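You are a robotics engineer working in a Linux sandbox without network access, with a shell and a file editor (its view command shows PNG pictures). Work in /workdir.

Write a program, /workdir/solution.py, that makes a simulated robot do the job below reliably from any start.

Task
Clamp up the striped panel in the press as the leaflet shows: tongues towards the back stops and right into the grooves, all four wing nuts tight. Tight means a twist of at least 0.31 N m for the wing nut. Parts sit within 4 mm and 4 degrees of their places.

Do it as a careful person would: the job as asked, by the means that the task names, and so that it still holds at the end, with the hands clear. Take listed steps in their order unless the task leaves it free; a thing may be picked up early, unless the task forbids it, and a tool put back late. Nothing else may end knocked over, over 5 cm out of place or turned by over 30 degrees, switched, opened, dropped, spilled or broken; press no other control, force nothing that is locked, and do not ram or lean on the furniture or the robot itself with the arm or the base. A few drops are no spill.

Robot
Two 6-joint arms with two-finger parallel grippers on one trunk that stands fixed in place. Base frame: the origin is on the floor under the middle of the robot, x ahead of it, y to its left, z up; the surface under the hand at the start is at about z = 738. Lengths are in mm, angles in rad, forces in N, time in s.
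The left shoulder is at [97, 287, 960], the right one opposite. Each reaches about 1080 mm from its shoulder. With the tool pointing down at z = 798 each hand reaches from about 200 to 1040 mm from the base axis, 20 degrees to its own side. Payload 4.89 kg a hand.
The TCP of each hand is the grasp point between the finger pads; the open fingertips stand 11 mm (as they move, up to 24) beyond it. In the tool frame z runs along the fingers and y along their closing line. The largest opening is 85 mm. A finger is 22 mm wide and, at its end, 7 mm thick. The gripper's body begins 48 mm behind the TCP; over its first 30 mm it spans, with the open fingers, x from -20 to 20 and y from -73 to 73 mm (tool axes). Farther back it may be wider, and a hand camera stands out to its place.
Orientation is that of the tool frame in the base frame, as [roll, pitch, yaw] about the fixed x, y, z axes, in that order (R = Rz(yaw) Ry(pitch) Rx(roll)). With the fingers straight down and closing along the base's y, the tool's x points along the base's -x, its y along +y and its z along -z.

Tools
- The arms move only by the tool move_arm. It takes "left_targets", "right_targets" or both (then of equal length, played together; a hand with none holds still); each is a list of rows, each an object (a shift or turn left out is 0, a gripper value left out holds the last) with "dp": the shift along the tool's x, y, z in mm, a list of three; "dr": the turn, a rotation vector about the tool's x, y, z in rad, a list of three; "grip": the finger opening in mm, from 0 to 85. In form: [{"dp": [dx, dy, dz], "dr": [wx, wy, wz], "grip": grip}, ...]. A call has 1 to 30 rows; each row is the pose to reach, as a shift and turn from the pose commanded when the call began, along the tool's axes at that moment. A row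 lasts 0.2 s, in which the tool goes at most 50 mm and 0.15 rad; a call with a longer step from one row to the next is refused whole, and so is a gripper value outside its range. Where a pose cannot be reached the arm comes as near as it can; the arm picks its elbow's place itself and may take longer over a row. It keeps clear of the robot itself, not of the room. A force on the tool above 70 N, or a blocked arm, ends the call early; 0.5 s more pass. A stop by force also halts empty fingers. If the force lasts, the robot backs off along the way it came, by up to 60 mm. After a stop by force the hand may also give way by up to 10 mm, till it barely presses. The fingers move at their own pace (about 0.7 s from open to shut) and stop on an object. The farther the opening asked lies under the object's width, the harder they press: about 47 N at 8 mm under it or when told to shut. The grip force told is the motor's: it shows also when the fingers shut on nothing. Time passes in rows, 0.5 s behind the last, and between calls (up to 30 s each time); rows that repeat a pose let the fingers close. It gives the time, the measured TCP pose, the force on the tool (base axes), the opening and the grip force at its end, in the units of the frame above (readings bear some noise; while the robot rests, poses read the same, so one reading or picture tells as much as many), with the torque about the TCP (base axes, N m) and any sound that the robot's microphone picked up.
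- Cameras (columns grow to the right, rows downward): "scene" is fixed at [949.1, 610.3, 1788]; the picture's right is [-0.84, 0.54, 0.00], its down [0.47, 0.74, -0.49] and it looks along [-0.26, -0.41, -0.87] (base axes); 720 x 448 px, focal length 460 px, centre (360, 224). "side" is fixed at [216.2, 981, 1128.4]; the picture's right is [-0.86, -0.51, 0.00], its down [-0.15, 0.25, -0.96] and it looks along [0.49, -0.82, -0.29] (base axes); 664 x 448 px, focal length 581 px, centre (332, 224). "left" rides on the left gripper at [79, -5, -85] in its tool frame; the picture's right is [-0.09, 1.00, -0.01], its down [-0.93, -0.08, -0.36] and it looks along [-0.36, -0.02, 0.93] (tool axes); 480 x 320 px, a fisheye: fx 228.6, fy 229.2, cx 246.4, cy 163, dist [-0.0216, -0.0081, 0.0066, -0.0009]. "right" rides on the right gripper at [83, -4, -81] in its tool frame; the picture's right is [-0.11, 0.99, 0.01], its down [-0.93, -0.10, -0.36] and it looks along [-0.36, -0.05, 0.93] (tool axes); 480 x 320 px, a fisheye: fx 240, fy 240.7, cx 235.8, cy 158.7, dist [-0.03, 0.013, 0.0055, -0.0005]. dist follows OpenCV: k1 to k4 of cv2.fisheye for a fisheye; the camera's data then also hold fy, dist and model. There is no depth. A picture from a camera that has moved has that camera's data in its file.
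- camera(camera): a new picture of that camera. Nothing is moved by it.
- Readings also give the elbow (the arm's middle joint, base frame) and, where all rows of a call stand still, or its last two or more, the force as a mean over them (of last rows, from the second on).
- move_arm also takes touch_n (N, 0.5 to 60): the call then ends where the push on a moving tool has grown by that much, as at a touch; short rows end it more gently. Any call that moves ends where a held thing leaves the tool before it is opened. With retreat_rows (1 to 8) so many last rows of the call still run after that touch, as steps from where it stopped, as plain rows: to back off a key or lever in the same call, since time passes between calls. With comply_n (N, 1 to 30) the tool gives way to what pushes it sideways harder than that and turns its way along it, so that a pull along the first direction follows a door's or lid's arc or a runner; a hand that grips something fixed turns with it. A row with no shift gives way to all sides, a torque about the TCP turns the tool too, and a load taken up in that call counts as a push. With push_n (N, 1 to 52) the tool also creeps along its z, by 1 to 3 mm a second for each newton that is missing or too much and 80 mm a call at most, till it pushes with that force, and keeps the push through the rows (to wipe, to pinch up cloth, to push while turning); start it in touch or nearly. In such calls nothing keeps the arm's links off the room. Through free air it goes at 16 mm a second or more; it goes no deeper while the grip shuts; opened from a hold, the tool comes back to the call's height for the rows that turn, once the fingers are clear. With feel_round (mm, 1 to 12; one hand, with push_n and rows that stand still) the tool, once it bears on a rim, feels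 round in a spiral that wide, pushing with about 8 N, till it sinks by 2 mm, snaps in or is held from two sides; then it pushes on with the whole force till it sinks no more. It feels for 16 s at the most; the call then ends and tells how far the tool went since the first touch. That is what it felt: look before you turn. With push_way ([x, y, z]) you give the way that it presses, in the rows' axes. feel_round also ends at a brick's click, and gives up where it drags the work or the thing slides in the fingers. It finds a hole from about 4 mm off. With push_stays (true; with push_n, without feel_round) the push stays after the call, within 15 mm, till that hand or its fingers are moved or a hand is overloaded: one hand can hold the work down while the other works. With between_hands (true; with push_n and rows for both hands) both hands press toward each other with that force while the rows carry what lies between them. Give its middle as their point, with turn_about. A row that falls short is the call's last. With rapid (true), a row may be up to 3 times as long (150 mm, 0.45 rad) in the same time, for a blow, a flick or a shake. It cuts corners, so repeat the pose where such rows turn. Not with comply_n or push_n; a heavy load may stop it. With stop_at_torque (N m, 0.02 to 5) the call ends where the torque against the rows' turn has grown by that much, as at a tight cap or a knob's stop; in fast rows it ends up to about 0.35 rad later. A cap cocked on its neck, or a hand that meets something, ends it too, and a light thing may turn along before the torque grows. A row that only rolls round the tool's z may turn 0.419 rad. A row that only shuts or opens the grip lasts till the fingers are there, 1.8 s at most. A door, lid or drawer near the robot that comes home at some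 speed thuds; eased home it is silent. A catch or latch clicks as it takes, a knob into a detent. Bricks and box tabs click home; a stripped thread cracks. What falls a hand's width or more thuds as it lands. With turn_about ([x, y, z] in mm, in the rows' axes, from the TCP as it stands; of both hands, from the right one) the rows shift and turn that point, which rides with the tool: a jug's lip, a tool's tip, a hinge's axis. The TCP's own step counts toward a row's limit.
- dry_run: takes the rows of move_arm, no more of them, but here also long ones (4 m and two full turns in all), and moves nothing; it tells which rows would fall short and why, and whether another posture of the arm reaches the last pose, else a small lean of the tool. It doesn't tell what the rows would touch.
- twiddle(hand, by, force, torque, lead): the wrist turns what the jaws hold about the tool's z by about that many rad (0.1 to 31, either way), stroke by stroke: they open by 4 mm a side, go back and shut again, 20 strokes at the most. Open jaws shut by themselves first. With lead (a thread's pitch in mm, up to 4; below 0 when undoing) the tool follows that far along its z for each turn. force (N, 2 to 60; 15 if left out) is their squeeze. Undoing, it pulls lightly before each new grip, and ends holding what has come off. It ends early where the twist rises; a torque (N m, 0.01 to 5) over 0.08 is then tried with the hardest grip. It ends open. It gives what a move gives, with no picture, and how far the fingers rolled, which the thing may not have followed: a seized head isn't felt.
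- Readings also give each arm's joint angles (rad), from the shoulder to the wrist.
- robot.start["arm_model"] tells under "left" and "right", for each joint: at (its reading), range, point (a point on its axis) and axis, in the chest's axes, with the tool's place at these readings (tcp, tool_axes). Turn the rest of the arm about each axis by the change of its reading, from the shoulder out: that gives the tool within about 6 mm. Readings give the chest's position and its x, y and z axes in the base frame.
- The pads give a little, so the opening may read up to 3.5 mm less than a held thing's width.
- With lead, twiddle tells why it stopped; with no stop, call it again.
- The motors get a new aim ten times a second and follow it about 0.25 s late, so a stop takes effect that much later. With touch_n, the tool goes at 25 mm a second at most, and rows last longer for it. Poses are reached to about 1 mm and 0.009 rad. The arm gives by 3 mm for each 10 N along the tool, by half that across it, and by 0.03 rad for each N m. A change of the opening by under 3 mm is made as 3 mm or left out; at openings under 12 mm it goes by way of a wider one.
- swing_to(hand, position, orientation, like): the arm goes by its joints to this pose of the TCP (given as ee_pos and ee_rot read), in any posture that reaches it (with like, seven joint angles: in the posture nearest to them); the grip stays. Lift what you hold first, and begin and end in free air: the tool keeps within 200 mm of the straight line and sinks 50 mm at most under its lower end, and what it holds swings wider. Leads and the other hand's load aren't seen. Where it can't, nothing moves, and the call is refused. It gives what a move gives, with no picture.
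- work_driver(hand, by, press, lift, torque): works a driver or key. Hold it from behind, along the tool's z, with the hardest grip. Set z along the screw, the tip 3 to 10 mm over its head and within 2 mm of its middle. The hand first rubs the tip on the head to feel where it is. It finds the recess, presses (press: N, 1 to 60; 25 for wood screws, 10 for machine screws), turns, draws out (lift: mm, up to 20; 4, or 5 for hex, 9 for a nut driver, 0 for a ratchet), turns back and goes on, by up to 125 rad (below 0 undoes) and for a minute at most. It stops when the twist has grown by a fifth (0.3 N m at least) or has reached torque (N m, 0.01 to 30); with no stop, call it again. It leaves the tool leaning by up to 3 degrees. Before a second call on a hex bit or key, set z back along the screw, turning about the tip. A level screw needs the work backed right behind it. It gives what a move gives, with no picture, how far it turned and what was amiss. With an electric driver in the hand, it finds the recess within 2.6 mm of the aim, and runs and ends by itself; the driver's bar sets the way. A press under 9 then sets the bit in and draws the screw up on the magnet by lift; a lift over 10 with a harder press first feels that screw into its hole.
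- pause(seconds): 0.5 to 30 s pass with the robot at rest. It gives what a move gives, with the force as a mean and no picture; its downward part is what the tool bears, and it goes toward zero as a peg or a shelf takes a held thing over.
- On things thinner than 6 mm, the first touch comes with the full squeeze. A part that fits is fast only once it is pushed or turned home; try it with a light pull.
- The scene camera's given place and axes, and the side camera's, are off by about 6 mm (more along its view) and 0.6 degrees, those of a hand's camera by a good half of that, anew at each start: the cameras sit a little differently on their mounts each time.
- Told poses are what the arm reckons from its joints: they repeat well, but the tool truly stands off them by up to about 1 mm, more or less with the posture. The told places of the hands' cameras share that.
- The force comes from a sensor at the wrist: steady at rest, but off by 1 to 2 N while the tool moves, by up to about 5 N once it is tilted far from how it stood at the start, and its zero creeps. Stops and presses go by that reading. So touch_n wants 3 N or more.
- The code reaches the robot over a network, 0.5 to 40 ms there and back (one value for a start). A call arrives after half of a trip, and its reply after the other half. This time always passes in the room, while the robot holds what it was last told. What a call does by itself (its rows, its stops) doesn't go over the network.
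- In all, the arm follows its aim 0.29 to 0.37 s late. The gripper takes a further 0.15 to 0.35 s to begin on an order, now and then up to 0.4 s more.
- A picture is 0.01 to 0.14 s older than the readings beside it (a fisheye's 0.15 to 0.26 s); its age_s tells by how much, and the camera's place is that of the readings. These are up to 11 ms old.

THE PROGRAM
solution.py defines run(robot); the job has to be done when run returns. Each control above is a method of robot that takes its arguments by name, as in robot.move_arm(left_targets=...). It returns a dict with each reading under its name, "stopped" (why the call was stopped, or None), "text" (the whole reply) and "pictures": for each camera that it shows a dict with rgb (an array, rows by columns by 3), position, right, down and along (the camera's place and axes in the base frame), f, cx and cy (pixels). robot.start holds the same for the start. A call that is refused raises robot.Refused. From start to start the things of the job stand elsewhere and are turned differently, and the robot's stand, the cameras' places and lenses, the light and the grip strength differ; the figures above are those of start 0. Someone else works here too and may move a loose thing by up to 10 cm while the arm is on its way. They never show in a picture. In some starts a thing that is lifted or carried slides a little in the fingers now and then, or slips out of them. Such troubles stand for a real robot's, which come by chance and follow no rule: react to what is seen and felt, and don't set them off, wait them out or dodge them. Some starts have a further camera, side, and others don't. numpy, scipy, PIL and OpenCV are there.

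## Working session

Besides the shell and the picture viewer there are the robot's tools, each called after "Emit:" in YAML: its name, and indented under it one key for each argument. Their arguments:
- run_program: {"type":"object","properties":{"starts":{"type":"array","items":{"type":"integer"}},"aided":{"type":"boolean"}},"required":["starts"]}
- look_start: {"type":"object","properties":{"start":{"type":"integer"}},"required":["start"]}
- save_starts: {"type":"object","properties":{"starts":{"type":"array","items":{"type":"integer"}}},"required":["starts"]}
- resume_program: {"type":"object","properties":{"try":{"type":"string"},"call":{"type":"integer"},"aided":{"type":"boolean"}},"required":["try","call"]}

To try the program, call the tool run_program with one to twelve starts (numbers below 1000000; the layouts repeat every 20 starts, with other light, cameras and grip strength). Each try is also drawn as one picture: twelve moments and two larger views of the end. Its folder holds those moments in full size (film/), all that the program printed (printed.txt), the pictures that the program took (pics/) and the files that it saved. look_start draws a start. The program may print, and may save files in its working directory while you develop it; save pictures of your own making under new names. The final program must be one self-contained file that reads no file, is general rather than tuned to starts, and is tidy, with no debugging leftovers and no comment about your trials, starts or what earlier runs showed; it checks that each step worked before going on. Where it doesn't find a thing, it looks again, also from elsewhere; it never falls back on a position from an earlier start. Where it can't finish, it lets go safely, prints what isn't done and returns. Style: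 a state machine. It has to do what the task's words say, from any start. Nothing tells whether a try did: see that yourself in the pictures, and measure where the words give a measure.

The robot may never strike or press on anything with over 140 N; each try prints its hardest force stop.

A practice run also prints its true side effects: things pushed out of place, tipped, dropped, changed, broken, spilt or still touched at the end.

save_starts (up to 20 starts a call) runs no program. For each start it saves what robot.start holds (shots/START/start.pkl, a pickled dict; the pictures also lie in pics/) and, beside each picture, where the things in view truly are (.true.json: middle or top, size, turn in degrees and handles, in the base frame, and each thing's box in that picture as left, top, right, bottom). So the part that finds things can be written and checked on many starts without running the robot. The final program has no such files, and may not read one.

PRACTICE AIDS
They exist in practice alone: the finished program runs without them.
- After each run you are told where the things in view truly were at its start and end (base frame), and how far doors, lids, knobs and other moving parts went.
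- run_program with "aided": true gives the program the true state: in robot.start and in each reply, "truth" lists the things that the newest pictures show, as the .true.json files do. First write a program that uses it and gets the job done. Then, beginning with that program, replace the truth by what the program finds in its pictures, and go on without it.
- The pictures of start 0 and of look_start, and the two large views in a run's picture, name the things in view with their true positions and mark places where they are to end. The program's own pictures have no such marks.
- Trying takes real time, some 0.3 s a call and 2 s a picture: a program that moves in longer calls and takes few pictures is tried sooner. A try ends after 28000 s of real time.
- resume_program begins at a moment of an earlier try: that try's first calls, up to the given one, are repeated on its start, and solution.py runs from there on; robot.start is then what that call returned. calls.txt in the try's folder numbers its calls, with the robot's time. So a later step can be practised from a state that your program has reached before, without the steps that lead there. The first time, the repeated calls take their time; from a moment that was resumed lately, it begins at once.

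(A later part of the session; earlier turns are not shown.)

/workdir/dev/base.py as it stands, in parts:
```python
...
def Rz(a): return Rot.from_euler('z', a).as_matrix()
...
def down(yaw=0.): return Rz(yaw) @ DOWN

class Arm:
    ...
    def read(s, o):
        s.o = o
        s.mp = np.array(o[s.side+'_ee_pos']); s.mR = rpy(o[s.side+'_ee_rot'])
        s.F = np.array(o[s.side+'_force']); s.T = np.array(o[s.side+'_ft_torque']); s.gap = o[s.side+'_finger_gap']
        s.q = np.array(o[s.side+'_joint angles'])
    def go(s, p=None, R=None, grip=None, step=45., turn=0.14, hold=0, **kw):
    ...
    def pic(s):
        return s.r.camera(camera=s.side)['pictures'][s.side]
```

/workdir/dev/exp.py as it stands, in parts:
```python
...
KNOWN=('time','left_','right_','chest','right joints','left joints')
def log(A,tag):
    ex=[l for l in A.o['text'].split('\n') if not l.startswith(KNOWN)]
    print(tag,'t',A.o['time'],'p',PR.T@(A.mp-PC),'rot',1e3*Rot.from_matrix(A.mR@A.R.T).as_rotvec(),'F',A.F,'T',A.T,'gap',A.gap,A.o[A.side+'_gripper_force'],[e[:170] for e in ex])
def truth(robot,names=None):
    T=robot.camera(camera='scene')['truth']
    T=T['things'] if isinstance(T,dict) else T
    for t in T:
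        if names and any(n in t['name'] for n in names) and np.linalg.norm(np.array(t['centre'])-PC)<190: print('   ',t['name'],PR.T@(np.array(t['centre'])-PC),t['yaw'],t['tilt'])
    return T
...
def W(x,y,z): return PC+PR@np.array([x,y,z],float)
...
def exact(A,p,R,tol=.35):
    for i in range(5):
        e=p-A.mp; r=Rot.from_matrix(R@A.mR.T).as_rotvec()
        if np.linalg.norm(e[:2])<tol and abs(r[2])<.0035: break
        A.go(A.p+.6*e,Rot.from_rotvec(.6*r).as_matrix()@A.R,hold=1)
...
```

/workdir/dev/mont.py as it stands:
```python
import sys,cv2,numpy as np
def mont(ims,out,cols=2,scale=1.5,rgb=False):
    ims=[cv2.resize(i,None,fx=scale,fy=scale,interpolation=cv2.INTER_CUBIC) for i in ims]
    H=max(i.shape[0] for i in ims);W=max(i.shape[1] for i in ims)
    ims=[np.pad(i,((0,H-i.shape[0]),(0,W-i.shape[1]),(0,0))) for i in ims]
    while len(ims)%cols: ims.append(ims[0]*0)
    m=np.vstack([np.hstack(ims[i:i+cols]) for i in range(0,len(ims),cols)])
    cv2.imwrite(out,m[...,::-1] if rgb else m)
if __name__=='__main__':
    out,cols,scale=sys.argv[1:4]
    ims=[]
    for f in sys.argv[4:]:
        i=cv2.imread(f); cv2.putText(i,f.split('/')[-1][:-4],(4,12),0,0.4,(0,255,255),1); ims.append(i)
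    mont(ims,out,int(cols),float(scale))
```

View /workdir/tmp/a.png

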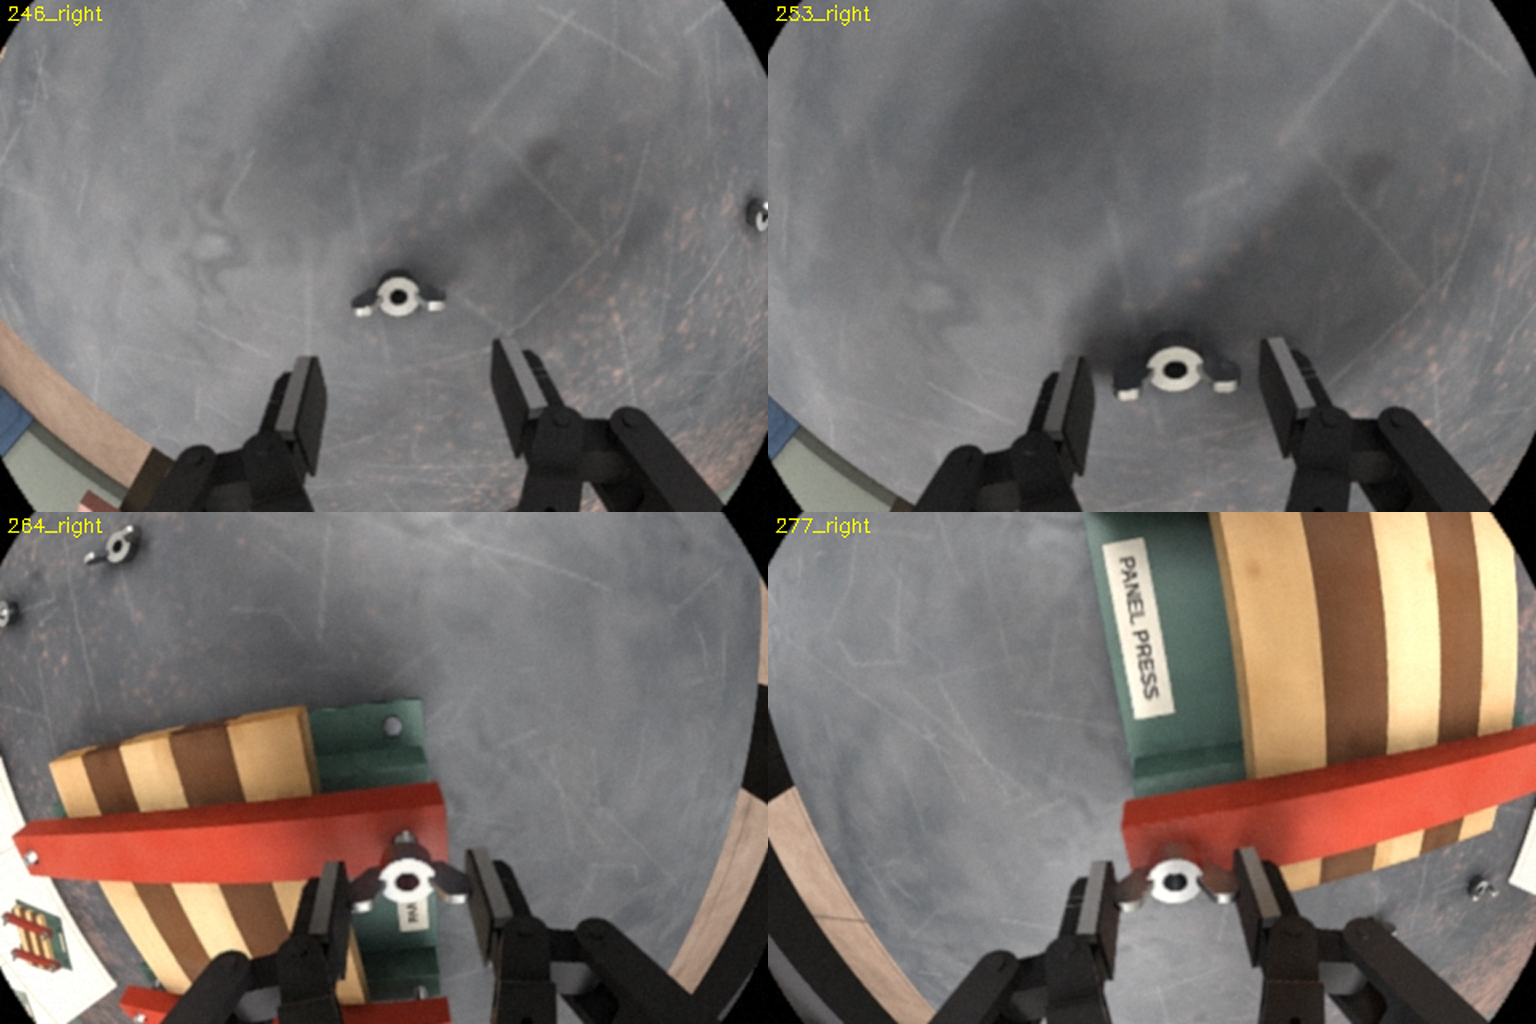

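Emit:
resume_program:
  try: "007_start0"
  call: 241
  aided: true

```text
start 0: the program ran to its end; ended at 471 s after 95 calls; force stops 0; side effects: the hand isn't clear of pp nut3; picture: runs/008_start0/film.png
truly, at the start (base frame, mm): grooved pine stave middle [692.0, 204.0, 748.0], turned 175.0 degrees; walnut stave middle [534.0, -286.0, 748.0], turned -4.0 degrees; middle pine stave middle [783.0, 538.0, 748.0], turned -24.0 degrees; walnut stave middle [732.0, 463.0, 748.0], turned 164.0 degrees; tongued pine stave middle [634.0, 355.0, 748.0], turned -11.0 degrees; red clamp bar middle [644.0, -177.0, 749.0], turned -7.0 degrees; red clamp bar middle [671.0, 272.0, 749.0], turned 179.0 degrees; wing nut middle [728.0, -245.0, 749.0], turned 10.0 degrees; wing nut middle [859.0, -242.0, 749.0], turned -13.0 degrees; wing nut middle [567.0, -435.0, 749.0], turned 44.0 degrees; wing nut middle [793.0, -541.0, 749.0], turned 90.0 degrees
truly, at the end (base frame, mm): grooved pine stave middle [762.0, 5.0, 785.0], turned -89.0 degrees; walnut stave middle [666.0, 3.0, 785.0], turned -89.0 degrees; middle pine stave middle [699.0, 3.0, 785.0], turned -89.0 degrees; walnut stave middle [732.0, 4.0, 785.0], turned -89.0 degrees; tongued pine stave middle [634.0, 2.0, 785.0], turned -89.0 degrees; red clamp bar middle [692.0, -78.0, 811.0], turned 1.0 degrees; red clamp bar middle [689.0, 85.0, 806.0], turned -179.0 degrees; wing nut middle [728.0, -245.0, 749.0], turned 10.0 degrees; wing nut middle [859.0, -242.0, 749.0], turned -13.0 degrees; wing nut middle [577.0, -80.0, 827.0], turned 172.0 degrees; wing nut middle [793.0, -541.0, 749.0], turned 90.0 degrees; panel leaflet middle [1023.0, -51.0, 871.0], turned -92.0 degrees
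1 0.03] gap 43.2 46.4 []
t 1.511 t 449.0 p [-114.96  -82.4   105.4 ] rot [-0.89  1.04  2.  ] F [ 0.1  0.  -0.7] T [0.01 0.05 0.02] gap 43.2 46.6 []
t 1.539 t 450.2 p [-114.96  -82.4   105.4 ] rot [-1.57 -0.29  4.  ] F [-0.3  0.1 -0.6] T [-0.01  0.    0.04] gap 43.2 46.7 []
t 1.576 t 451.4 p [-114.96  -82.4   105.4 ] rot [-1.75 -0.29 -2.01] F [-0.2  0.  -0.8] T [ 0.03 -0.02 -0.03] gap 43.2 46.0 []
t 1.600 t 452.6 p [-115.06  -82.4   105.4 ] rot [-1.93 -0.3   2.99] F [-0.2  0.3 -0.8] T [-0.04 -0.02  0.03] gap 43.2 47.1 []
t 1.630 t 453.9 p [-115.06  -82.4   105.3 ] rot [-2.4   0.66  2.99] F [-0.3  0.3 -0.3] T [-0.04 -0.01  0.03] gap 43.2 46.6 []
t 1.660 t 455.1 p [-115.06  -82.4   105.3 ] rot [-1.32 -0.02  3.99] F [-0.6  0.2 -0.2] T [-0.04 -0.05  0.02] gap 43.2 46.6 []
t 1.689 t 456.3 p [-115.06  -82.4   105.3 ] rot [-2.46 -0.27  3.99] F [-0.2  0.  -0.6] T [0.01 0.01 0.02] gap 43.2 46.2 []
t 1.726 t 457.5 p [-115.06  -82.4   105.3 ] rot [-2.64 -0.24 -3.01] F [-0.2  0.  -0.8] T [ 0.04  0.02 -0.02] gap 43.2 46.7 []
t 1.751 t 458.7 p [-115.06  -82.4   105.3 ] rot [-2.82 -0.22  2.99] F [-0.2  0.6 -0.9] T [-0.08 -0.02  0.04] gap 43.2 47.2 []
t 1.784 t 459.9 p [-115.16  -82.4   105.3 ] rot [-2.99 -0.18 -0.01] F [-0.4  0.2 -0.8] T [-0.03 -0.05  0.04] gap 43.2 47.0 []
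t 1.810 t 461.1 p [-115.16  -82.4   105.3 ] rot [-2.3   0.96  5.99] F [-0.4  0.2 -0.9] T [-0.03 -0.01  0.04] gap 43.2 46.4 []
t 1.843 t 462.4 p [-115.16  -82.4   105.3 ] rot [-3.34 -0.11  0.99] F [ 0.   0.1 -0.6] T [0.01 0.04 0.03] gap 43.2 46.6 []
t 1.871 t 463.6 p [-115.16  -82.4   105.3 ] rot [-3.51 -0.06  2.99] F [-0.2  0.5 -0.1] T [-0.06 -0.01  0.03] gap 43.2 46.7 []
t 1.901 t 464.8 p [-115.16  -82.4   105.3 ] rot [-3.68 -0.02  4.99] F [-0.3  0.  -0.5] T [ 0.   -0.02  0.03] gap 43.2 46.5 []
t 1.936 t 466.0 p [-115.26  -82.4   105.3 ] rot [-3.85  0.05 -2.01] F [-0.3  0.5 -0.3] T [-0.04  0.    0.02] gap 43.2 47.1 []
t 1.962 t 467.2 p [-115.26  -82.4   105.3 ] rot [-2.99  1.08  2.99] F [-0.3  0.2 -0.4] T [ 0.02 -0.01  0.02] gap 43.2 46.2 []
t 1.995 t 468.4 p [-115.26  -82.4   105.3 ] rot [-4.18  0.18  0.99] F [-0.2  0.2 -0.2] T [-0.02  0.01  0.03] gap 43.2 46.2 []
t 2.021 t 469.7 p [-115.26  -82.4   105.3 ] rot [-4.34  0.24  3.99] F [-0.2  0.4 -0.9] T [-0.04  0.01  0.04] gap 43.2 46.8 []
    wing nut [-115.15  -81.9    89.  ] 172.0 0
open t 470.7 p [-115.26  -82.4   105.3 ] rot [-4.34  0.24  3.99] F [ 0.   0.3 -0.5] T [-0.03  0.02  0.01] gap 54.5 0.0 []
    wing nut [-115.15  -81.9    89.  ] 172.0 0
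```

```bash
cd /workdir
grep -E '^(turn|regrip)' runs/008_start0/printed.txt | cut -c1-130 | sed -n '1,6p;15,20p;27,28p'
cat >> dev/exp.py <<'E'
def stroke(robot,A,lead=.62,**kw):
    rows=[dict(grip=54)]+[dict(dr=[0,0,-np.pi*(k+1)/8]) for k in range(8)]+[dict(dr=[0,0,-np.pi]),dict(dr=[0,0,-np.pi],grip=30)]
    A.read(robot.move_arm(right_targets=rows)); A.R=A.R@Rz(-np.pi)
    o=robot.move_arm(right_targets=[dict(dr=[0,0,np.pi*(k+1)/8],dp=[0,0,lead*(k+1)/8]) for k in range(8)],**kw); A.read(o); A.R=A.R@Rz(np.pi); A.p=A.p+A.R[:,2]*lead; log(A,'turn')
    return o['stopped']
E
cat dev/base.py dev/exp.py > solution.py; cat >> solution.py <<'E'
def run(robot):
    L, R = Arm(robot,'left'), Arm(robot,'right')
    A=R
    A.go(A.p-[0,0,4],hold=1); A.p=A.mp.copy(); print(A.q)
    for i in range(7): stroke(robot,A)
    A.go(grip=56); A.go(A.p+[0,0,60]); A.go([650,-200,950],down(0)); truth(robot,['wing','bar'])
    y=np.radians(10-90); c=np.array([728,-245,738.])
    A.go(c+[0,0,100],down(y),grip=56); A.go(c+[0,0,28]); exact(A,c+[0,0,28],down(y)); A.go(grip=0,hold=1); log(A,'grip')
    A.go(c+[0,0,170],hold=1); log(A,'lift')
    p=W(112.4*SC,-80*SC,85*SC+28+8)
    A.go(p+[0,0,30],down(1.57)); A.go(p,hold=1); exact(A,p,down(1.57)); log(A,'above')
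    A.go(A.p-[0,0,25],touch_n=4,step=1); log(A,'down')
    A.go(R=A.R@Rz(1.57),turn=.4); A.go(R=A.R@Rz(1.57),turn=.4); A.go(A.p-[0,0,.6])
    for i in range(14):
        if stroke(robot,A,stop_at_torque=.12): break
    A.p,A.R=A.mp,A.mR
    truth(robot,['wing','bar'])
    for i in range(40):
        if abs(A.T[2])>0.55: break
        A.go(R=A.R@Rz(.05),hold=2); log(A,'t %.3f'%A.q[-1])
    truth(robot,['wing','bar'])
    A.go(grip=54); log(A,'open'); truth(robot,['wing'])
E
```

```text
regrip t 331.9 p [-115.04  -81.1   111.8 ] rot [5.05 0.74 0.59] F [-2.6  1.5 -0.2] T [ 0.    0.03 -0.01] gap 43.2 46.1 []
turn t 334.9 p [-114.86  -82.1   111.1 ] rot [ 1.18  3.12 -8.01] F [-2.3 -2.9  0.2] T [0.01 0.   0.03] gap 43.2 46.7 []
regrip t 341.9 p [-115.04  -81.1   110.9 ] rot [ 8.27  4.74 -3.4 ] F [-2.6  1.7 -0.1] T [-0.02  0.04 -0.01] gap 43.2 46.3 []
turn t 345.3 p [-115.16  -82.4   110.3 ] rot [-0.  0. -8.] F [-3.3 -3.   0.1] T [ 0.02 -0.09  0.03] gap 43.2 45.6 []
regrip t 352.6 p [-114.95  -81.6   110.5 ] rot [ 3.27  5.02 -1.42] F [-2.8  1.5 -0.2] T [ 0.01 -0.01 -0.02] gap 43.2 46.5 []
turn t 356.0 p [-115.26  -82.    109.8 ] rot [ 3.   -0.17 -8.  ] F [-2.4 -2.5 -0.1] T [0.   0.   0.02] gap 43.2 47.1 []
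regrip t 403.8 p [-115.15  -81.6   107.5 ] rot [ 1.34  6.12 -4.42] F [-2.  -2.6  0.1] T [ 0.03  0.24 -0.01] gap 43.2 46.1 []
turn t 406.8 p [-115.15  -81.7   107.1 ] rot [ 6.77 -4.38 -5.  ] F [-2.9  1.4 -0.2] T [ 0.01 -0.06  0.02] gap 43.2 46.3 []
regrip t 413.8 p [-115.05  -81.5   107.1 ] rot [ 3.45  8.   -6.42] F [-3.7  1.3  2.3] T [ 0.01  0.   -0.02] gap 43.2 46.7 []
turn t 417.8 p [-115.26  -82.4   106.5 ] rot [ 4.77 -4.28 -7.  ] F [-2.  -3.1 -0.2] T [ 0.05 -0.02  0.03] gap 43.2 46.9 []
regrip t 424.4 p [-114.95  -81.3   106.2 ] rot [ 1.51  9.11 -6.43] F [-2.8  1.6  0.1] T [ 0.09  0.21 -0.02] gap 43.2 46.3 []
turn t 428.3 p [-115.26  -82.2   105.3 ] rot [ 4.83 -3.27 -5.  ] F [-3.2 -2.3  0.1] T [-0.18 -0.23  0.03] gap 43.2 46.3 []
```

Emit:
resume_program:
  try: "007_start0"
  call: 241
  aided: true

```text
start 0: the program ran to its end; ended at 544 s after 109 calls; force stops 0; side effects: the hand isn't clear of pp bar1; picture: runs/009_start0/film.png
truly, at the start (base frame, mm): grooved pine stave middle [692.0, 204.0, 748.0], turned 175.0 degrees; walnut stave middle [534.0, -286.0, 748.0], turned -4.0 degrees; middle pine stave middle [783.0, 538.0, 748.0], turned -24.0 degrees; walnut stave middle [732.0, 463.0, 748.0], turned 164.0 degrees; tongued pine stave middle [634.0, 355.0, 748.0], turned -11.0 degrees; red clamp bar middle [644.0, -177.0, 749.0], turned -7.0 degrees; red clamp bar middle [671.0, 272.0, 749.0], turned 179.0 degrees; wing nut middle [728.0, -245.0, 749.0], turned 10.0 degrees; wing nut middle [859.0, -242.0, 749.0], turned -13.0 degrees; wing nut middle [567.0, -435.0, 749.0], turned 44.0 degrees; wing nut middle [793.0, -541.0, 749.0], turned 90.0 degrees
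truly, at the end (base frame, mm): grooved pine stave middle [762.0, 5.0, 785.0], turned -89.0 degrees; walnut stave middle [666.0, 3.0, 785.0], turned -89.0 degrees; middle pine stave middle [699.0, 3.0, 785.0], turned -89.0 degrees; walnut stave middle [732.0, 4.0, 785.0], turned -89.0 degrees; tongued pine stave middle [634.0, 2.0, 785.0], turned -89.0 degrees; red clamp bar middle [693.0, -78.0, 806.0], turned 1.0 degrees; red clamp bar middle [689.0, 85.0, 806.0], turned -179.0 degrees; wing nut middle [868.0, -42.0, 746.0], turned -169.0 degrees; wing nut middle [859.0, -242.0, 749.0], turned -13.0 degrees; wing nut middle [577.0, -80.0, 829.0], turned 174.0 degrees; wing nut middle [793.0, -541.0, 749.0], turned 90.0 degrees; panel leaflet middle [1023.0, -51.0, 871.0], turned -92.0 degrees
.79 -0.5  23.99] F [-0.4  0.3 -0.3] T [-0.04 -0.04  0.  ] gap 30.0 0.0 []
t 3.060 t 524.9 p [115.55 -83.52 108.3 ] rot [ 4.95 -0.52 73.99] F [ 0.   0.2 -0.3] T [-0.02  0.   -0.01] gap 30.0 0.1 ['right hand out of reach, approached as far as the arm can: row 1 (row 1: joint 6 at its end (1 is at the shoulder); short by 2.0 mm and 0.07 rad)']
t 3.060 t 526.1 p [116.2  -86.73 107.7 ] rot [ 14.73   2.21 117.96] F [ 0.   0.4 -0.2] T [-0.03  0.02  0.01] gap 30.0 0.0 []
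t 3.063 t 527.4 p [116.86 -89.74 107.5 ] rot [ 22.03  -1.47 158.99] F [ 0.3  0.4 -0.2] T [-0.05  0.04  0.  ] gap 29.7 0.1 []
t 3.060 t 528.6 p [117.24 -90.95 108.  ] rot [ 27.36   2.36 208.94] F [ 0.2  0.2 -0.2] T [-0.01  0.03  0.  ] gap 30.0 0.0 []
t 3.060 t 529.8 p [117.8  -94.15 107.6 ] rot [ 40.39   4.21 249.9 ] F [ 0.   0.1 -0.6] T [0.01 0.04 0.  ] gap 30.0 0.2 []
t 3.058 t 531.0 p [117.99 -94.66 107.6 ] rot [ 45.98   2.2  299.92] F [-0.3  7.  -0.8] T [ 0.08  0.02 -0.03] gap 30.4 2.9 []
t 3.061 t 532.2 p [117.79 -94.95 107.6 ] rot [ 55.48   0.31 342.93] F [-0.7  9.6 -0.8] T [ 0.19  0.01 -0.03] gap 30.7 4.9 []
t 3.060 t 533.4 p [118.18 -95.36 107.4 ] rot [ 71.01   6.83 389.65] F [-2.6 13.6 -2.4] T [ 0.23  0.05 -0.02] gap 31.4 5.9 []
t 3.063 t 534.6 p [118.17 -95.76 107.2 ] rot [ 74.81   1.27 434.76] F [-1.  18.4 -2.8] T [ 0.37  0.06 -0.05] gap 31.7 8.2 []
t 3.063 t 535.9 p [118.16 -96.46 106.9 ] rot [ 88.83   6.21 478.38] F [-4.2 23.7 -2.9] T [ 0.35  0.05 -0.04] gap 32.0 10.8 []
t 3.061 t 537.1 p [118.26 -96.96 106.6 ] rot [103.59   0.44 525.39] F [-2.4 28.4 -2.9] T [ 0.47  0.05 -0.05] gap 32.3 12.8 []
t 3.065 t 538.9 p [118.34 -98.06 106.2 ] rot [116.08  -2.3  568.21] F [-2.7 36.2 -5.1] T [ 0.58  0.08 -0.1 ] gap 33.7 16.3 []
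t 3.061 t 540.1 p [118.44 -98.46 106.  ] rot [130.67  -2.56 613.78] F [-3.4 39.4 -5.1] T [ 0.66  0.06 -0.09] gap 34.0 18.0 []
t 3.061 t 541.3 p [118.53 -98.66 105.7 ] rot [140.3   -4.15 662.42] F [-3.6 45.3 -5.4] T [ 0.76  0.14 -0.09] gap 34.3 20.2 []
t 3.060 t 542.5 p [118.63 -99.07 105.5 ] rot [148.96  -6.23 710.03] F [-4.1 48.4 -5.9] T [ 0.8   0.1  -0.12] gap 34.6 21.9 []
    red clamp bar [  0.86 -81.52  68.  ] 1.0 0
    red clamp bar [-0.86 81.52 68.  ] -179.0 0
    wing nut [176.35 -47.97   8.  ] -169.0 123
    wing nut [-115.15  -81.9    91.  ] 174.0 0
open t 544.4 p [117.86 -96.96 106.2 ] rot [156.89  -9.87 710.08] F [-0.2  0.3 -0.5] T [-0.04  0.01 -0.01] gap 54.1 0.1 []
    wing nut [176.35 -47.97   8.  ] -169.0 123
    wing nut [-115.15  -81.9    91.  ] 174.0 0
```

```bash
cd /workdir; sed -n '1,22p' runs/009_start0/printed.txt | cut -c1-250; sed -n '255,275p' runs/009_start0/calls.txt | tr '\n' ';'; grep -A1 '^lift' runs/009_start0/printed.txt | cut -c1-150
```

```text
[0.36 0.48 0.   1.76 2.24 1.57 1.99]
turn t 332.2 p [-115.15  -81.9   111.1 ] rot [ 2.89 -2.16 -4.  ] F [-2.5 -2.7 -0.7] T [0.03 0.03 0.01] gap 43.2 47.1 []
turn t 338.7 p [-115.16  -82.1   110.3 ] rot [  4.82  -3.29 -12.  ] F [-0.7 -1.9 -0.2] T [-0.07  0.03  0.02] gap 43.2 46.6 []
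turn t 345.1 p [-115.16  -82.1   109.9 ] rot [-1.    0.06 -7.  ] F [-2.  -2.4  0.8] T [0.01 0.01 0.02] gap 43.2 46.9 []
turn t 351.7 p [-115.15  -81.5   109.3 ] rot [ 3.   -0.17 -5.  ] F [-3.3  1.8  1.9] T [-0.04  0.04  0.03] gap 43.2 46.7 []
turn t 358.6 p [-115.15  -81.6   108.6 ] rot [ 7.06  0.79 -7.  ] F [-2.3  1.2 -0.2] T [-0.01  0.02  0.02] gap 43.2 46.9 []
turn t 364.8 p [-115.15  -81.7   107.8 ] rot [ 2.88 -2.17 -7.  ] F [-0.1  0.3 -0.2] T [-0.01  0.02  0.02] gap 43.2 46.8 []
turn t 371.2 p [-115.25  -81.7   107.2 ] rot [ 2.88 -2.16 -5.  ] F [-2.8  1.8 -0.5] T [-0.02 -0.01  0.02] gap 43.2 47.0 []
    red clamp bar [  0.86 -81.52  68.  ] 1.0 0
    red clamp bar [-0.86 81.52 68.  ] -179.0 0
    wing nut [-115.15  -81.9    91.  ] 174.0 0
grip t 384.9 p [  33.85 -247.3    37.2 ] rot [ 19.98 -11.17  -5.85] F [-3.   3.5 31.8] T [ 0.43  0.03 -0.01] gap 12.9 46.5 []
lift t 386.5 p [  32.82 -249.18  166.9 ] rot [ 4.01  4.25 -7.85] F [-0.2  0.6 -0.6] T [-0.08 -0.03  0.01] gap 12.9 46.7 []
above t 397.6 p [114.97 -81.61 122.4 ] rot [ 5.4  -2.18 -6.61] F [ 0.   0.4 -1. ] T [-0.03  0.01 -0.02] gap 12.5 47.1 []
down t 400.0 p [115.27 -81.62 117.1 ] rot [0. 0. 0.] F [-0.1  0.7  0.1] T [-0.04  0.01 -0.01] gap 12.5 46.7 ["stopped in row 9 (right hand): the force on the tool changed by as much as was asked; the commanded pose now lies on the row's line, as far 
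turn t 410.2 p [114.97 -81.81 115.8 ] rot [ 0.02  9.19 -0.19] F [-0.1  0.  -0.5] T [ 0.01 -0.01 -0.01] gap 29.7 0.0 []
turn t 416.8 p [114.87 -81.91 114.8 ] rot [-2.98  5.19 -3.19] F [-0.1  0.4 -0.4] T [-0.05 -0.01 -0.01] gap 29.7 0.0 []
turn t 423.4 p [115.27 -81.62 114.6 ] rot [ 0.01  5.19 -0.19] F [ 0.3  0.2 -0.5] T [-0.02  0.05  0.  ] gap 29.7 0.0 []
turn t 429.6 p [114.87 -81.91 113.6 ] rot [-2.97  7.19 -3.2 ] F [ 0.2  0.  -0.2] T [ 0.01  0.01 -0.02] gap 29.7 0.0 []
turn t 436.2 p [114.77 -82.01 113.6 ] rot [-1.99  4.19 -1.19] F [-0.4  0.4 -0.5] T [-0.05 -0.04 -0.01] gap 29.7 0.1 []
turn t 442.6 p [114.87 -81.71 112.6 ] rot [ 2.02  7.18 -0.18] F [0.  0.2 0. ] T [-0.01  0.01 -0.02] gap 29.7 0.2 []
turn t 449.1 p [114.77 -82.01 111.8 ] rot [ 0.02  9.19 -0.19] F [ 0.4 -0.3 -0.5] T [ 0.05  0.07 -0.01] gap 29.7 0.0 []
255 368.9 s move_arm;256 371.2 s move_arm;257 372.4 s move_arm;258 373.4 s move_arm;259 376.4 s move_arm;260 376.4 s camera;261 379.1 s move_arm;262 380.2 s move_arm;263 381.2 s move_arm;264 382.2 s move_arm;265 383.2 s move_arm;266 384.9 s move_arm;267 386.5 s move_arm;268 391.6 s move_arm;269 392.6 s move_arm;270 393.6 s move_arm;271 394.6 s move_arm;272 395.6 s move_arm;273 396.6 s move_arm;274 397.6 s move_arm;275 400.0 s move_arm;lift t 386.5 p [  32.82 -249.18  166.9 ] rot [ 4.01  4.25 -7.85] F [-0.2  0.6 -0.6] T [-0.08 -0.03  0.01] gap 12.9 46.7 []
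above t 397.6 p [114.97 -81.61 122.4 ] rot [ 5.4  -2.18 -6.61] F [ 0.   0.4 -1. ] T [-0.03  0.01 -0.02] gap 12.5 47.1 []
```

```bash
cd /workdir; cat dev/base.py dev/exp.py > solution.py; cat >> solution.py <<'E'
def run(robot):
    L, R = Arm(robot,'left'), Arm(robot,'right')
    A=R
    y=np.radians(10-90); c=np.array([728,-245,738.]); log(A,'start'); A.pic()
    A.go(c+[0,0,28],down(y)); log(A,'dn'); A.pic(); exact(A,c+[0,0,28],down(y)); log(A,'ex'); A.pic(); A.go(grip=0,hold=1); log(A,'grip'); A.pic()
    if A.gap<40: return
    A.go(c+[0,0,170],hold=1); log(A,'lift')
    p=W(112.4*SC,-80*SC,85*SC+28+8)
    A.go(p+[0,0,30],down(1.57)); A.go(p,hold=1); exact(A,p,down(1.57)); log(A,'above')
    A.go(A.p-[0,0,25],touch_n=4,step=1); log(A,'down')
    A.go(R=A.R@Rz(1.57),turn=.4); A.go(R=A.R@Rz(1.57),turn=.4); A.go(A.p-[0,0,.6])
    for i in range(14):
        if stroke(robot,A,stop_at_torque=.12): break
        if A.gap<40: return
    A.p,A.R=A.mp,A.mR
    truth(robot,['wing','bar'])
    for i in range(20):
        if abs(A.T[2])>0.55: break
        A.go(R=A.R@Rz(.05),hold=2); log(A,'t %.3f'%A.q[-1])
    truth(robot,['wing','bar'])
    A.go(grip=54); log(A,'open'); truth(robot,['wing'])
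E
```

```text
(no output)
```

Emit:
resume_program:
  try: "009_start0"
  call: 261
  aided: true

```text
start 0: the program ran to its end; ended at 387 s after 11 calls; force stops 0; side effects: none; picture: runs/010_start0/film.png
truly, at the start (base frame, mm): grooved pine stave middle [692.0, 204.0, 748.0], turned 175.0 degrees; walnut stave middle [534.0, -286.0, 748.0], turned -4.0 degrees; middle pine stave middle [783.0, 538.0, 748.0], turned -24.0 degrees; walnut stave middle [732.0, 463.0, 748.0], turned 164.0 degrees; tongued pine stave middle [634.0, 355.0, 748.0], turned -11.0 degrees; red clamp bar middle [644.0, -177.0, 749.0], turned -7.0 degrees; red clamp bar middle [671.0, 272.0, 749.0], turned 179.0 degrees; wing nut middle [728.0, -245.0, 749.0], turned 10.0 degrees; wing nut middle [859.0, -242.0, 749.0], turned -13.0 degrees; wing nut middle [567.0, -435.0, 749.0], turned 44.0 degrees; wing nut middle [793.0, -541.0, 749.0], turned 90.0 degrees
truly, at the end (base frame, mm): grooved pine stave middle [762.0, 5.0, 785.0], turned -89.0 degrees; walnut stave middle [666.0, 3.0, 785.0], turned -89.0 degrees; middle pine stave middle [699.0, 3.0, 785.0], turned -89.0 degrees; walnut stave middle [732.0, 4.0, 785.0], turned -89.0 degrees; tongued pine stave middle [634.0, 2.0, 785.0], turned -89.0 degrees; red clamp bar middle [693.0, -78.0, 806.0], turned 1.0 degrees; red clamp bar middle [689.0, 85.0, 806.0], turned -179.0 degrees; wing nut middle [801.0, -213.0, 749.0], turned -11.0 degrees; wing nut middle [859.0, -242.0, 749.0], turned -13.0 degrees; wing nut middle [577.0, -80.0, 829.0], turned 174.0 degrees; wing nut middle [793.0, -541.0, 749.0], turned 90.0 degrees; panel leaflet middle [1023.0, -51.0, 871.0], turned -92.0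 degrees
start t 379.1 p [  33.43 -248.99   97.2 ] rot [0. 0. 0.] F [-0.1  0.6 -0.3] T [-0.06  0.02 -0.02] gap 56.8 0.1 []
dn t 380.2 p [  33.33 -249.09   27.4 ] rot [-1.9  -0.75  3.67] F [-0.2  0.   0.1] T [ 0.02 -0.02  0.  ] gap 56.8 0.1 []
ex t 385.3 p [  33.52 -249.29   28.1 ] rot [-3.01  0.85  3.89] F [ 0.1 -0.1 -0.4] T [ 0.04  0.02 -0.03] gap 56.8 0.0 []
grip t 386.9 p [  33.52 -249.19   28.1 ] rot [-3.01  0.85  3.89] F [ 0.   0.4 -0.2] T [-0.02  0.01 -0.03] gap 0.0 38.2 []
```

```bash
cd /workdir; python3 dev/mont.py tmp/a.png 3 1 $(ls runs/010_start0/pics/*right.png | tail -4 | sed -n '1p;2p;4p')
```

```text
(no output)
```

View /workdir/tmp/a.png

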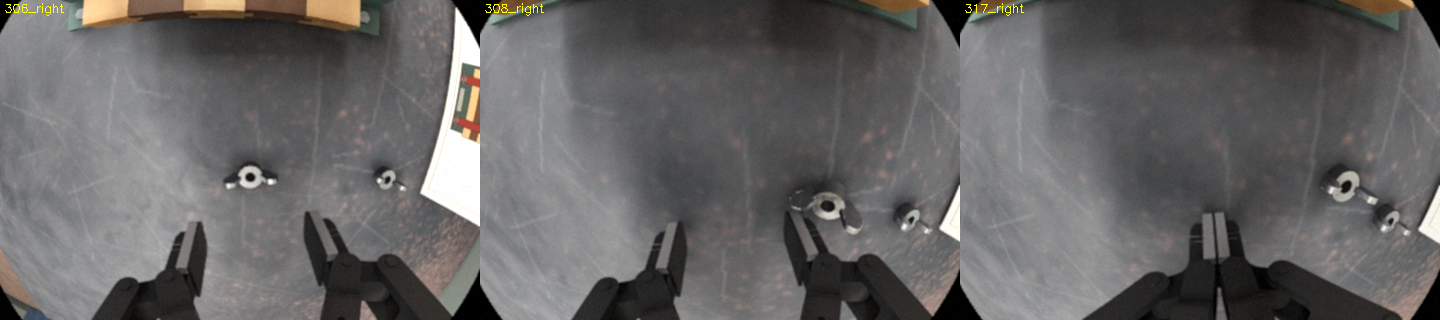

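```bash
cd /workdir
python3 - <<'E'
s=open('solution.py').read()
a="""    A.go(c+[0,0,28],down(y)); log(A,'dn')"""
s=s.replace(a,"""    A.go(c+[0,0,70],hold=12)
    t=min([t for t in truth(robot) if 'wing' in t['name']],key=lambda t:np.linalg.norm(t['centre']-c)); print(t)
    c=np.array(t['centre'][:2]+[738.]); y=np.radians(t['yaw']%180-90)
    A.go(c+[0,0,70],down(y),hold=2)
"""+a)
open('solution.py','w').write(s)
E
```

```text
(no output)
```

Emit:
resume_program:
  try: "009_start0"
  call: 261
  aided: true

```text
start 0: the program ran to its end; ended at 491 s after 59 calls; force stops 0; side effects: the hand isn't clear of pp nut1; picture: runs/011_start0/film.png
truly, at the start (base frame, mm): grooved pine stave middle [692.0, 204.0, 748.0], turned 175.0 degrees; walnut stave middle [534.0, -286.0, 748.0], turned -4.0 degrees; middle pine stave middle [783.0, 538.0, 748.0], turned -24.0 degrees; walnut stave middle [732.0, 463.0, 748.0], turned 164.0 degrees; tongued pine stave middle [634.0, 355.0, 748.0], turned -11.0 degrees; red clamp bar middle [644.0, -177.0, 749.0], turned -7.0 degrees; red clamp bar middle [671.0, 272.0, 749.0], turned 179.0 degrees; wing nut middle [728.0, -245.0, 749.0], turned 10.0 degrees; wing nut middle [859.0, -242.0, 749.0], turned -13.0 degrees; wing nut middle [567.0, -435.0, 749.0], turned 44.0 degrees; wing nut middle [793.0, -541.0, 749.0], turned 90.0 degrees
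truly, at the end (base frame, mm): grooved pine stave middle [762.0, 5.0, 785.0], turned -89.0 degrees; walnut stave middle [666.0, 3.0, 785.0], turned -89.0 degrees; middle pine stave middle [699.0, 3.0, 785.0], turned -89.0 degrees; walnut stave middle [732.0, 4.0, 785.0], turned -89.0 degrees; tongued pine stave middle [634.0, 2.0, 785.0], turned -89.0 degrees; red clamp bar middle [693.0, -78.0, 806.0], turned 1.0 degrees; red clamp bar middle [689.0, 85.0, 806.0], turned -179.0 degrees; wing nut middle [808.0, -77.0, 829.0], turned -50.0 degrees; wing nut middle [859.0, -242.0, 749.0], turned -13.0 degrees; wing nut middle [577.0, -80.0, 829.0], turned 175.0 degrees; wing nut middle [793.0, -541.0, 749.0], turned 90.0 degrees; panel leaflet middle [1023.0, -51.0, 871.0], turned -92.0 degrees
[-11.     0.04   1.81] F [ 4.9 -0.1  1.9] T [-0.21  0.22  0.  ] gap 43.2 46.5 []
turn t 460.5 p [115.77 -82.02 109.5 ] rot [-11.01  -0.94  -1.19] F [ 3.7 -1.1  1.5] T [-0.07  0.06  0.03] gap 43.2 46.6 []
turn t 467.8 p [115.47 -81.92 108.6 ] rot [-11.01  -2.12  -2.19] F [ 4.6 -0.6 -0.1] T [-0.17  0.15  0.04] gap 43.2 46.8 []
turn t 473.4 p [115.67 -81.52 108.7 ] rot [   0.84  -20.3  2785.93] F [-1.2  1.6  0.4] T [ 0.11  0.15 -0.19] gap 43.2 47.0 ['stopped in row 3 (right hand): the torque grew by the amount asked; the commanded pose is now the measured one']
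    red clamp bar [  0.86 -81.52  68.  ] 1.0 0
    red clamp bar [-0.86 81.52 68.  ] -179.0 0
    wing nut [115.86 -82.13  91.  ] -22.0 0
    wing nut [-115.15  -81.9    91.  ] 174.0 0
t -0.908 t 474.6 p [115.77 -81.52 108.7 ] rot [-0.02 -0.26 13.  ] F [ 0.7 -1.1 -0.3] T [0.25 0.25 0.04] gap 43.2 47.3 []
t -0.859 t 475.8 p [115.77 -81.52 108.7 ] rot [ 1.75 -1.4  13.  ] F [-2.4  1.9  1. ] T [-0.27 -0.25  0.21] gap 43.2 46.4 []
t -0.810 t 477.1 p [115.77 -81.52 108.7 ] rot [ 1.66 -1.74 14.  ] F [ 4.1 -1.8 -0.7] T [-0.12 -0.05  0.14] gap 43.2 47.1 []
t -0.763 t 478.3 p [115.87 -81.63 108.5 ] rot [ 4.18  2.17 14.03] F [-4.8  1.9  2.8] T [-0.25 -0.21  0.29] gap 43.2 47.4 []
t -0.712 t 479.5 p [115.87 -81.63 108.3 ] rot [ 4.26  1.7  14.02] F [-1.8  1.7  0.1] T [-0.61 -0.74  0.36] gap 43.2 46.7 []
t -0.665 t 480.8 p [115.87 -81.53 108.  ] rot [ 5.15  5.62 17.04] F [ 6.2 -2.3 -0.7] T [-0.11  0.07  0.17] gap 43.2 46.3 []
t -0.616 t 482.0 p [115.87 -81.53 107.7 ] rot [ 3.07 -0.78 19.01] F [ 3.  -1.  -0.5] T [ 0.84  0.84 -0.02] gap 43.2 46.8 []
t -0.560 t 484.1 p [115.87 -81.73 107.1 ] rot [ 7.02  6.   12.04] F [ 0.8  0.9 -1.2] T [0.98 0.99 0.03] gap 43.2 46.8 []
t -0.515 t 485.4 p [115.77 -81.72 106.7 ] rot [ 4.36 -0.21 17.02] F [ 6.8 -3.3 -4.7] T [ 0.88  0.8  -0.04] gap 43.2 46.6 []
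t -0.468 t 486.7 p [115.77 -81.72 106.3 ] rot [-0.56  0.33 22.  ] F [ 2.6 -1.2 -4.3] T [0.91 0.96 0.41] gap 43.2 46.8 []
t -0.417 t 487.9 p [115.77 -81.72 105.9 ] rot [ 0.38  2.13 21.01] F [-1.7  1.9 -6.7] T [-1.01 -0.89  0.61] gap 43.2 46.6 []
    red clamp bar [  0.86 -81.52  68.  ] 1.0 0
    red clamp bar [-0.86 81.52 68.  ] -179.0 0
    wing nut [115.86 -82.13  91.  ] -50.0 0
    wing nut [-115.15  -81.9    91.  ] 175.0 0
open t 490.6 p [115.87 -81.83 104.5 ] rot [-1.18  0.89  9.  ] F [ 0.2  0.2 -0.4] T [-0.01  0.05 -0.01] gap 53.5 0.1 []
    wing nut [115.86 -82.13  91.  ] -50.0 0
    wing nut [-115.15  -81.9    91.  ] 175.0 0
```

```bash
cd /workdir; grep -E ' (467.8|473.4) s' runs/011_start0/calls.txt; cat dev/base.py dev/exp.py > solution.py; cat >> solution.py <<'E'
def run(robot):
    L, R = Arm(robot,'left'), Arm(robot,'right')
    A=R
    A.go(grip=54); A.go(A.p+[0,0,30]); A.go(R=A.R@Rz(-np.pi/2),grip=24,turn=.4);A.go(R=A.R@Rz(-np.pi/2),turn=.4);A.go(R=A.R@Rz(-np.pi/2),turn=.4)
    A.go(A.p-[0,0,30],touch_n=4); log(A,'dn'); A.pic()
    A.go(R=A.R@Rz(.6))
    for i in range(40):
        A.go(R=A.R@Rz(.1),hold=1); print('%.2f'%A.q[-1],A.T,A.F,A.gap,A.mp[2],[l for l in A.o['text'].split('\n') if not l.startswith(KNOWN)])
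        if i%6==0: truth(robot,['wing'])
        if A.T[2]>1.5: break
    truth(robot,['wing','bar'])
E
```

```text
303 467.8 s move_arm
305 473.4 s move_arm
306 473.4 s camera
```

Emit:
resume_program:
  try: "011_start0"
  call: 303
  aided: true

```text
start 0: the program ran to its end; ended at 495 s after 28 calls; force stops 0; side effects: pp nut1 is still touched; picture: runs/012_start0/film.png
truly, at the start (base frame, mm): grooved pine stave middle [692.0, 204.0, 748.0], turned 175.0 degrees; walnut stave middle [534.0, -286.0, 748.0], turned -4.0 degrees; middle pine stave middle [783.0, 538.0, 748.0], turned -24.0 degrees; walnut stave middle [732.0, 463.0, 748.0], turned 164.0 degrees; tongued pine stave middle [634.0, 355.0, 748.0], turned -11.0 degrees; red clamp bar middle [644.0, -177.0, 749.0], turned -7.0 degrees; red clamp bar middle [671.0, 272.0, 749.0], turned 179.0 degrees; wing nut middle [728.0, -245.0, 749.0], turned 10.0 degrees; wing nut middle [859.0, -242.0, 749.0], turned -13.0 degrees; wing nut middle [567.0, -435.0, 749.0], turned 44.0 degrees; wing nut middle [793.0, -541.0, 749.0], turned 90.0 degrees
truly, at the end (base frame, mm): grooved pine stave middle [762.0, 5.0, 785.0], turned -89.0 degrees; walnut stave middle [666.0, 3.0, 785.0], turned -89.0 degrees; middle pine stave middle [699.0, 3.0, 785.0], turned -89.0 degrees; walnut stave middle [732.0, 4.0, 785.0], turned -89.0 degrees; tongued pine stave middle [634.0, 2.0, 785.0], turned -89.0 degrees; red clamp bar middle [693.0, -78.0, 806.0], turned 1.0 degrees; red clamp bar middle [689.0, 85.0, 806.0], turned -179.0 degrees; wing nut middle [808.0, -77.0, 829.0], turned -79.0 degrees; wing nut middle [859.0, -242.0, 749.0], turned -13.0 degrees; wing nut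 middle [577.0, -80.0, 829.0], turned 174.0 degrees; wing nut middle [793.0, -541.0, 749.0], turned 90.0 degrees; panel leaflet middle [1023.0, -51.0, 871.0], turned -92.0 degrees
dn t 476.6 p [114.47 -81.51 108.7 ] rot [8.6  3.56 2.78] F [ 0.   0.1 -0.7] T [0.01 0.01 0.01] gap 23.8 0.1 []
-2.17 [ 0.   -0.01 -0.01] [-0.2  0.1 -0.5] 24.1 845.7 []
    wing nut [115.86 -82.13  91.  ] -2.0 0
    wing nut [-115.15  -81.9    91.  ] 174.0 0
-2.08 [0.01 0.03 0.02] [ 0.  -0.1 -0.6] 24.1 845.7 []
-1.98 [0.   0.03 0.04] [-0.1  0.1 -0.2] 24.1 845.6 []
-1.88 [-0.04 -0.04  0.06] [-0.4  0.8 -0.4] 24.1 845.6 []
-1.78 [0.02 0.01 0.11] [ 0.1  0.7 -0.3] 24.4 845.6 []
-1.68 [ 0.   -0.01  0.21] [-0.1  0.6 -0.6] 24.8 845.6 []
-1.58 [0.02 0.03 0.3 ] [ 0.3  0.9 -0.7] 24.8 846.0 []
    wing nut [115.86 -82.13  91.  ] -32.0 0
    wing nut [-115.15  -81.9    91.  ] 174.0 0
-1.49 [0.09 0.05 0.41] [ 1.7  2.7 -0.8] 25.1 846.0 []
-1.39 [-0.02 -0.21  0.53] [ 2.   2.5 -1.6] 25.1 845.9 []
-1.30 [ 0.11 -0.07  0.68] [ 2.9  2.4 -2.4] 25.7 845.9 []
-1.20 [ 0.1  -0.07  0.84] [ 3.2  2.4 -3.4] 25.7 845.9 []
-1.10 [ 0.06 -0.07  0.95] [ 2.8  2.  -2.5] 25.7 845.9 []
-1.01 [-0.21 -0.15  1.18] [ 2.9  3.  -3.4] 26.1 845.9 []
    wing nut [115.86 -82.13  91.  ] -63.0 0
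    wing nut [-115.15  -81.9    91.  ] 174.0 0
-0.92 [ 0.01 -0.04  1.21] [ 3.7  2.7 -3. ] 26.1 845.9 []
-0.82 [-0.15 -0.21  1.38] [ 3.   2.8 -3.2] 26.1 845.9 []
-0.72 [-0.13 -0.23  1.6 ] [ 5.   4.8 -3.7] 26.1 845.9 []
    red clamp bar [  0.86 -81.52  68.  ] 1.0 0
    red clamp bar [-0.86 81.52 68.  ] -179.0 0
    wing nut [115.86 -82.13  91.  ] -79.0 0
    wing nut [-115.15  -81.9    91.  ] 174.0 0
```

```bash
cd /workdir
grep -c '^turn' runs/011_start0/printed.txt; grep -E '^(down|grip)' runs/011_start0/printed.txt | cut -c1-120
```

```text
9
grip t 391.8 p [ 106.29 -216.61   27.8 ] rot [-1.12 -1.64  4.49] F [-0.4  0.5 -0.1] T [-0.04 -0.04  0.  ] gap 43.2 46.6 
down t 407.3 p [115.57 -82.02 113.8 ] rot [0. 0. 0.] F [ 4.6 -1.3 -1.6] T [0.07 0.07 0.01] gap 43.2 46.5 ["stopped in ro
```

Emit:
save_starts:
  starts: [20,21,22,23,24,25,26,27,28,29,30,31,32,33,34,35,36,37,38,39]

```text
shots/20: start.pkl, pics/000_scene.true.json, pics/000_right.true.json, pics/000_left.true.json, pics/000_side.true.json
shots/21: start.pkl, pics/000_scene.true.json, pics/000_right.true.json, pics/000_left.true.json, pics/000_side.true.json
shots/22: start.pkl, pics/000_scene.true.json, pics/000_right.true.json, pics/000_left.true.json, pics/000_side.true.json
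shots/23: start.pkl, pics/000_scene.true.json, pics/000_right.true.json, pics/000_left.true.json, pics/000_side.true.json
shots/24: start.pkl, pics/000_scene.true.json, pics/000_right.true.json, pics/000_left.true.json, pics/000_side.true.json
shots/25: start.pkl, pics/000_scene.true.json, pics/000_right.true.json, pics/000_left.true.json, pics/000_side.true.json
shots/26: start.pkl, pics/000_scene.true.json, pics/000_right.true.json, pics/000_left.true.json, pics/000_side.true.json
shots/27: start.pkl, pics/000_scene.true.json, pics/000_right.true.json, pics/000_left.true.json, pics/000_side.true.json
shots/28: start.pkl, pics/000_scene.true.json, pics/000_right.true.json, pics/000_left.true.json, pics/000_side.true.json
shots/29: start.pkl, pics/000_scene.true.json, pics/000_right.true.json, pics/000_left.true.json, pics/000_side.true.json
shots/30: start.pkl, pics/000_scene.true.json, pics/000_right.true.json, pics/000_left.true.json, pics/000_side.true.json
shots/31: start.pkl, pics/000_scene.true.json, pics/000_right.true.json, pics/000_left.true.json, pics/000_side.true.json
shots/32: start.pkl, pics/000_scene.true.json, pics/000_right.true.json, pics/000_left.true.json, pics/000_side.true.json
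shots/33: start.pkl, pics/000_scene.true.json, pics/000_right.true.json, pics/000_left.true.json, pics/000_side.true.json
shots/34: start.pkl, pics/000_scene.true.json, pics/000_right.true.json, pics/000_left.true.json, pics/000_side.true.json
shots/35: start.pkl, pics/000_scene.true.json, pics/000_right.true.json, pics/000_left.true.json, pics/000_side.true.json
shots/36: start.pkl, pics/000_scene.true.json, pics/000_right.true.json, pics/000_left.true.json, pics/000_side.true.json
shots/37: start.pkl, pics/000_scene.true.json, pics/000_right.true.json, pics/000_left.true.json, pics/000_side.true.json
shots/38: start.pkl, pics/000_scene.true.json, pics/000_right.true.json, pics/000_left.true.json, pics/000_side.true.json
shots/39: start.pkl, pics/000_scene.true.json, pics/000_right.true.json, pics/000_left.true.json, pics/000_side.true.json
```

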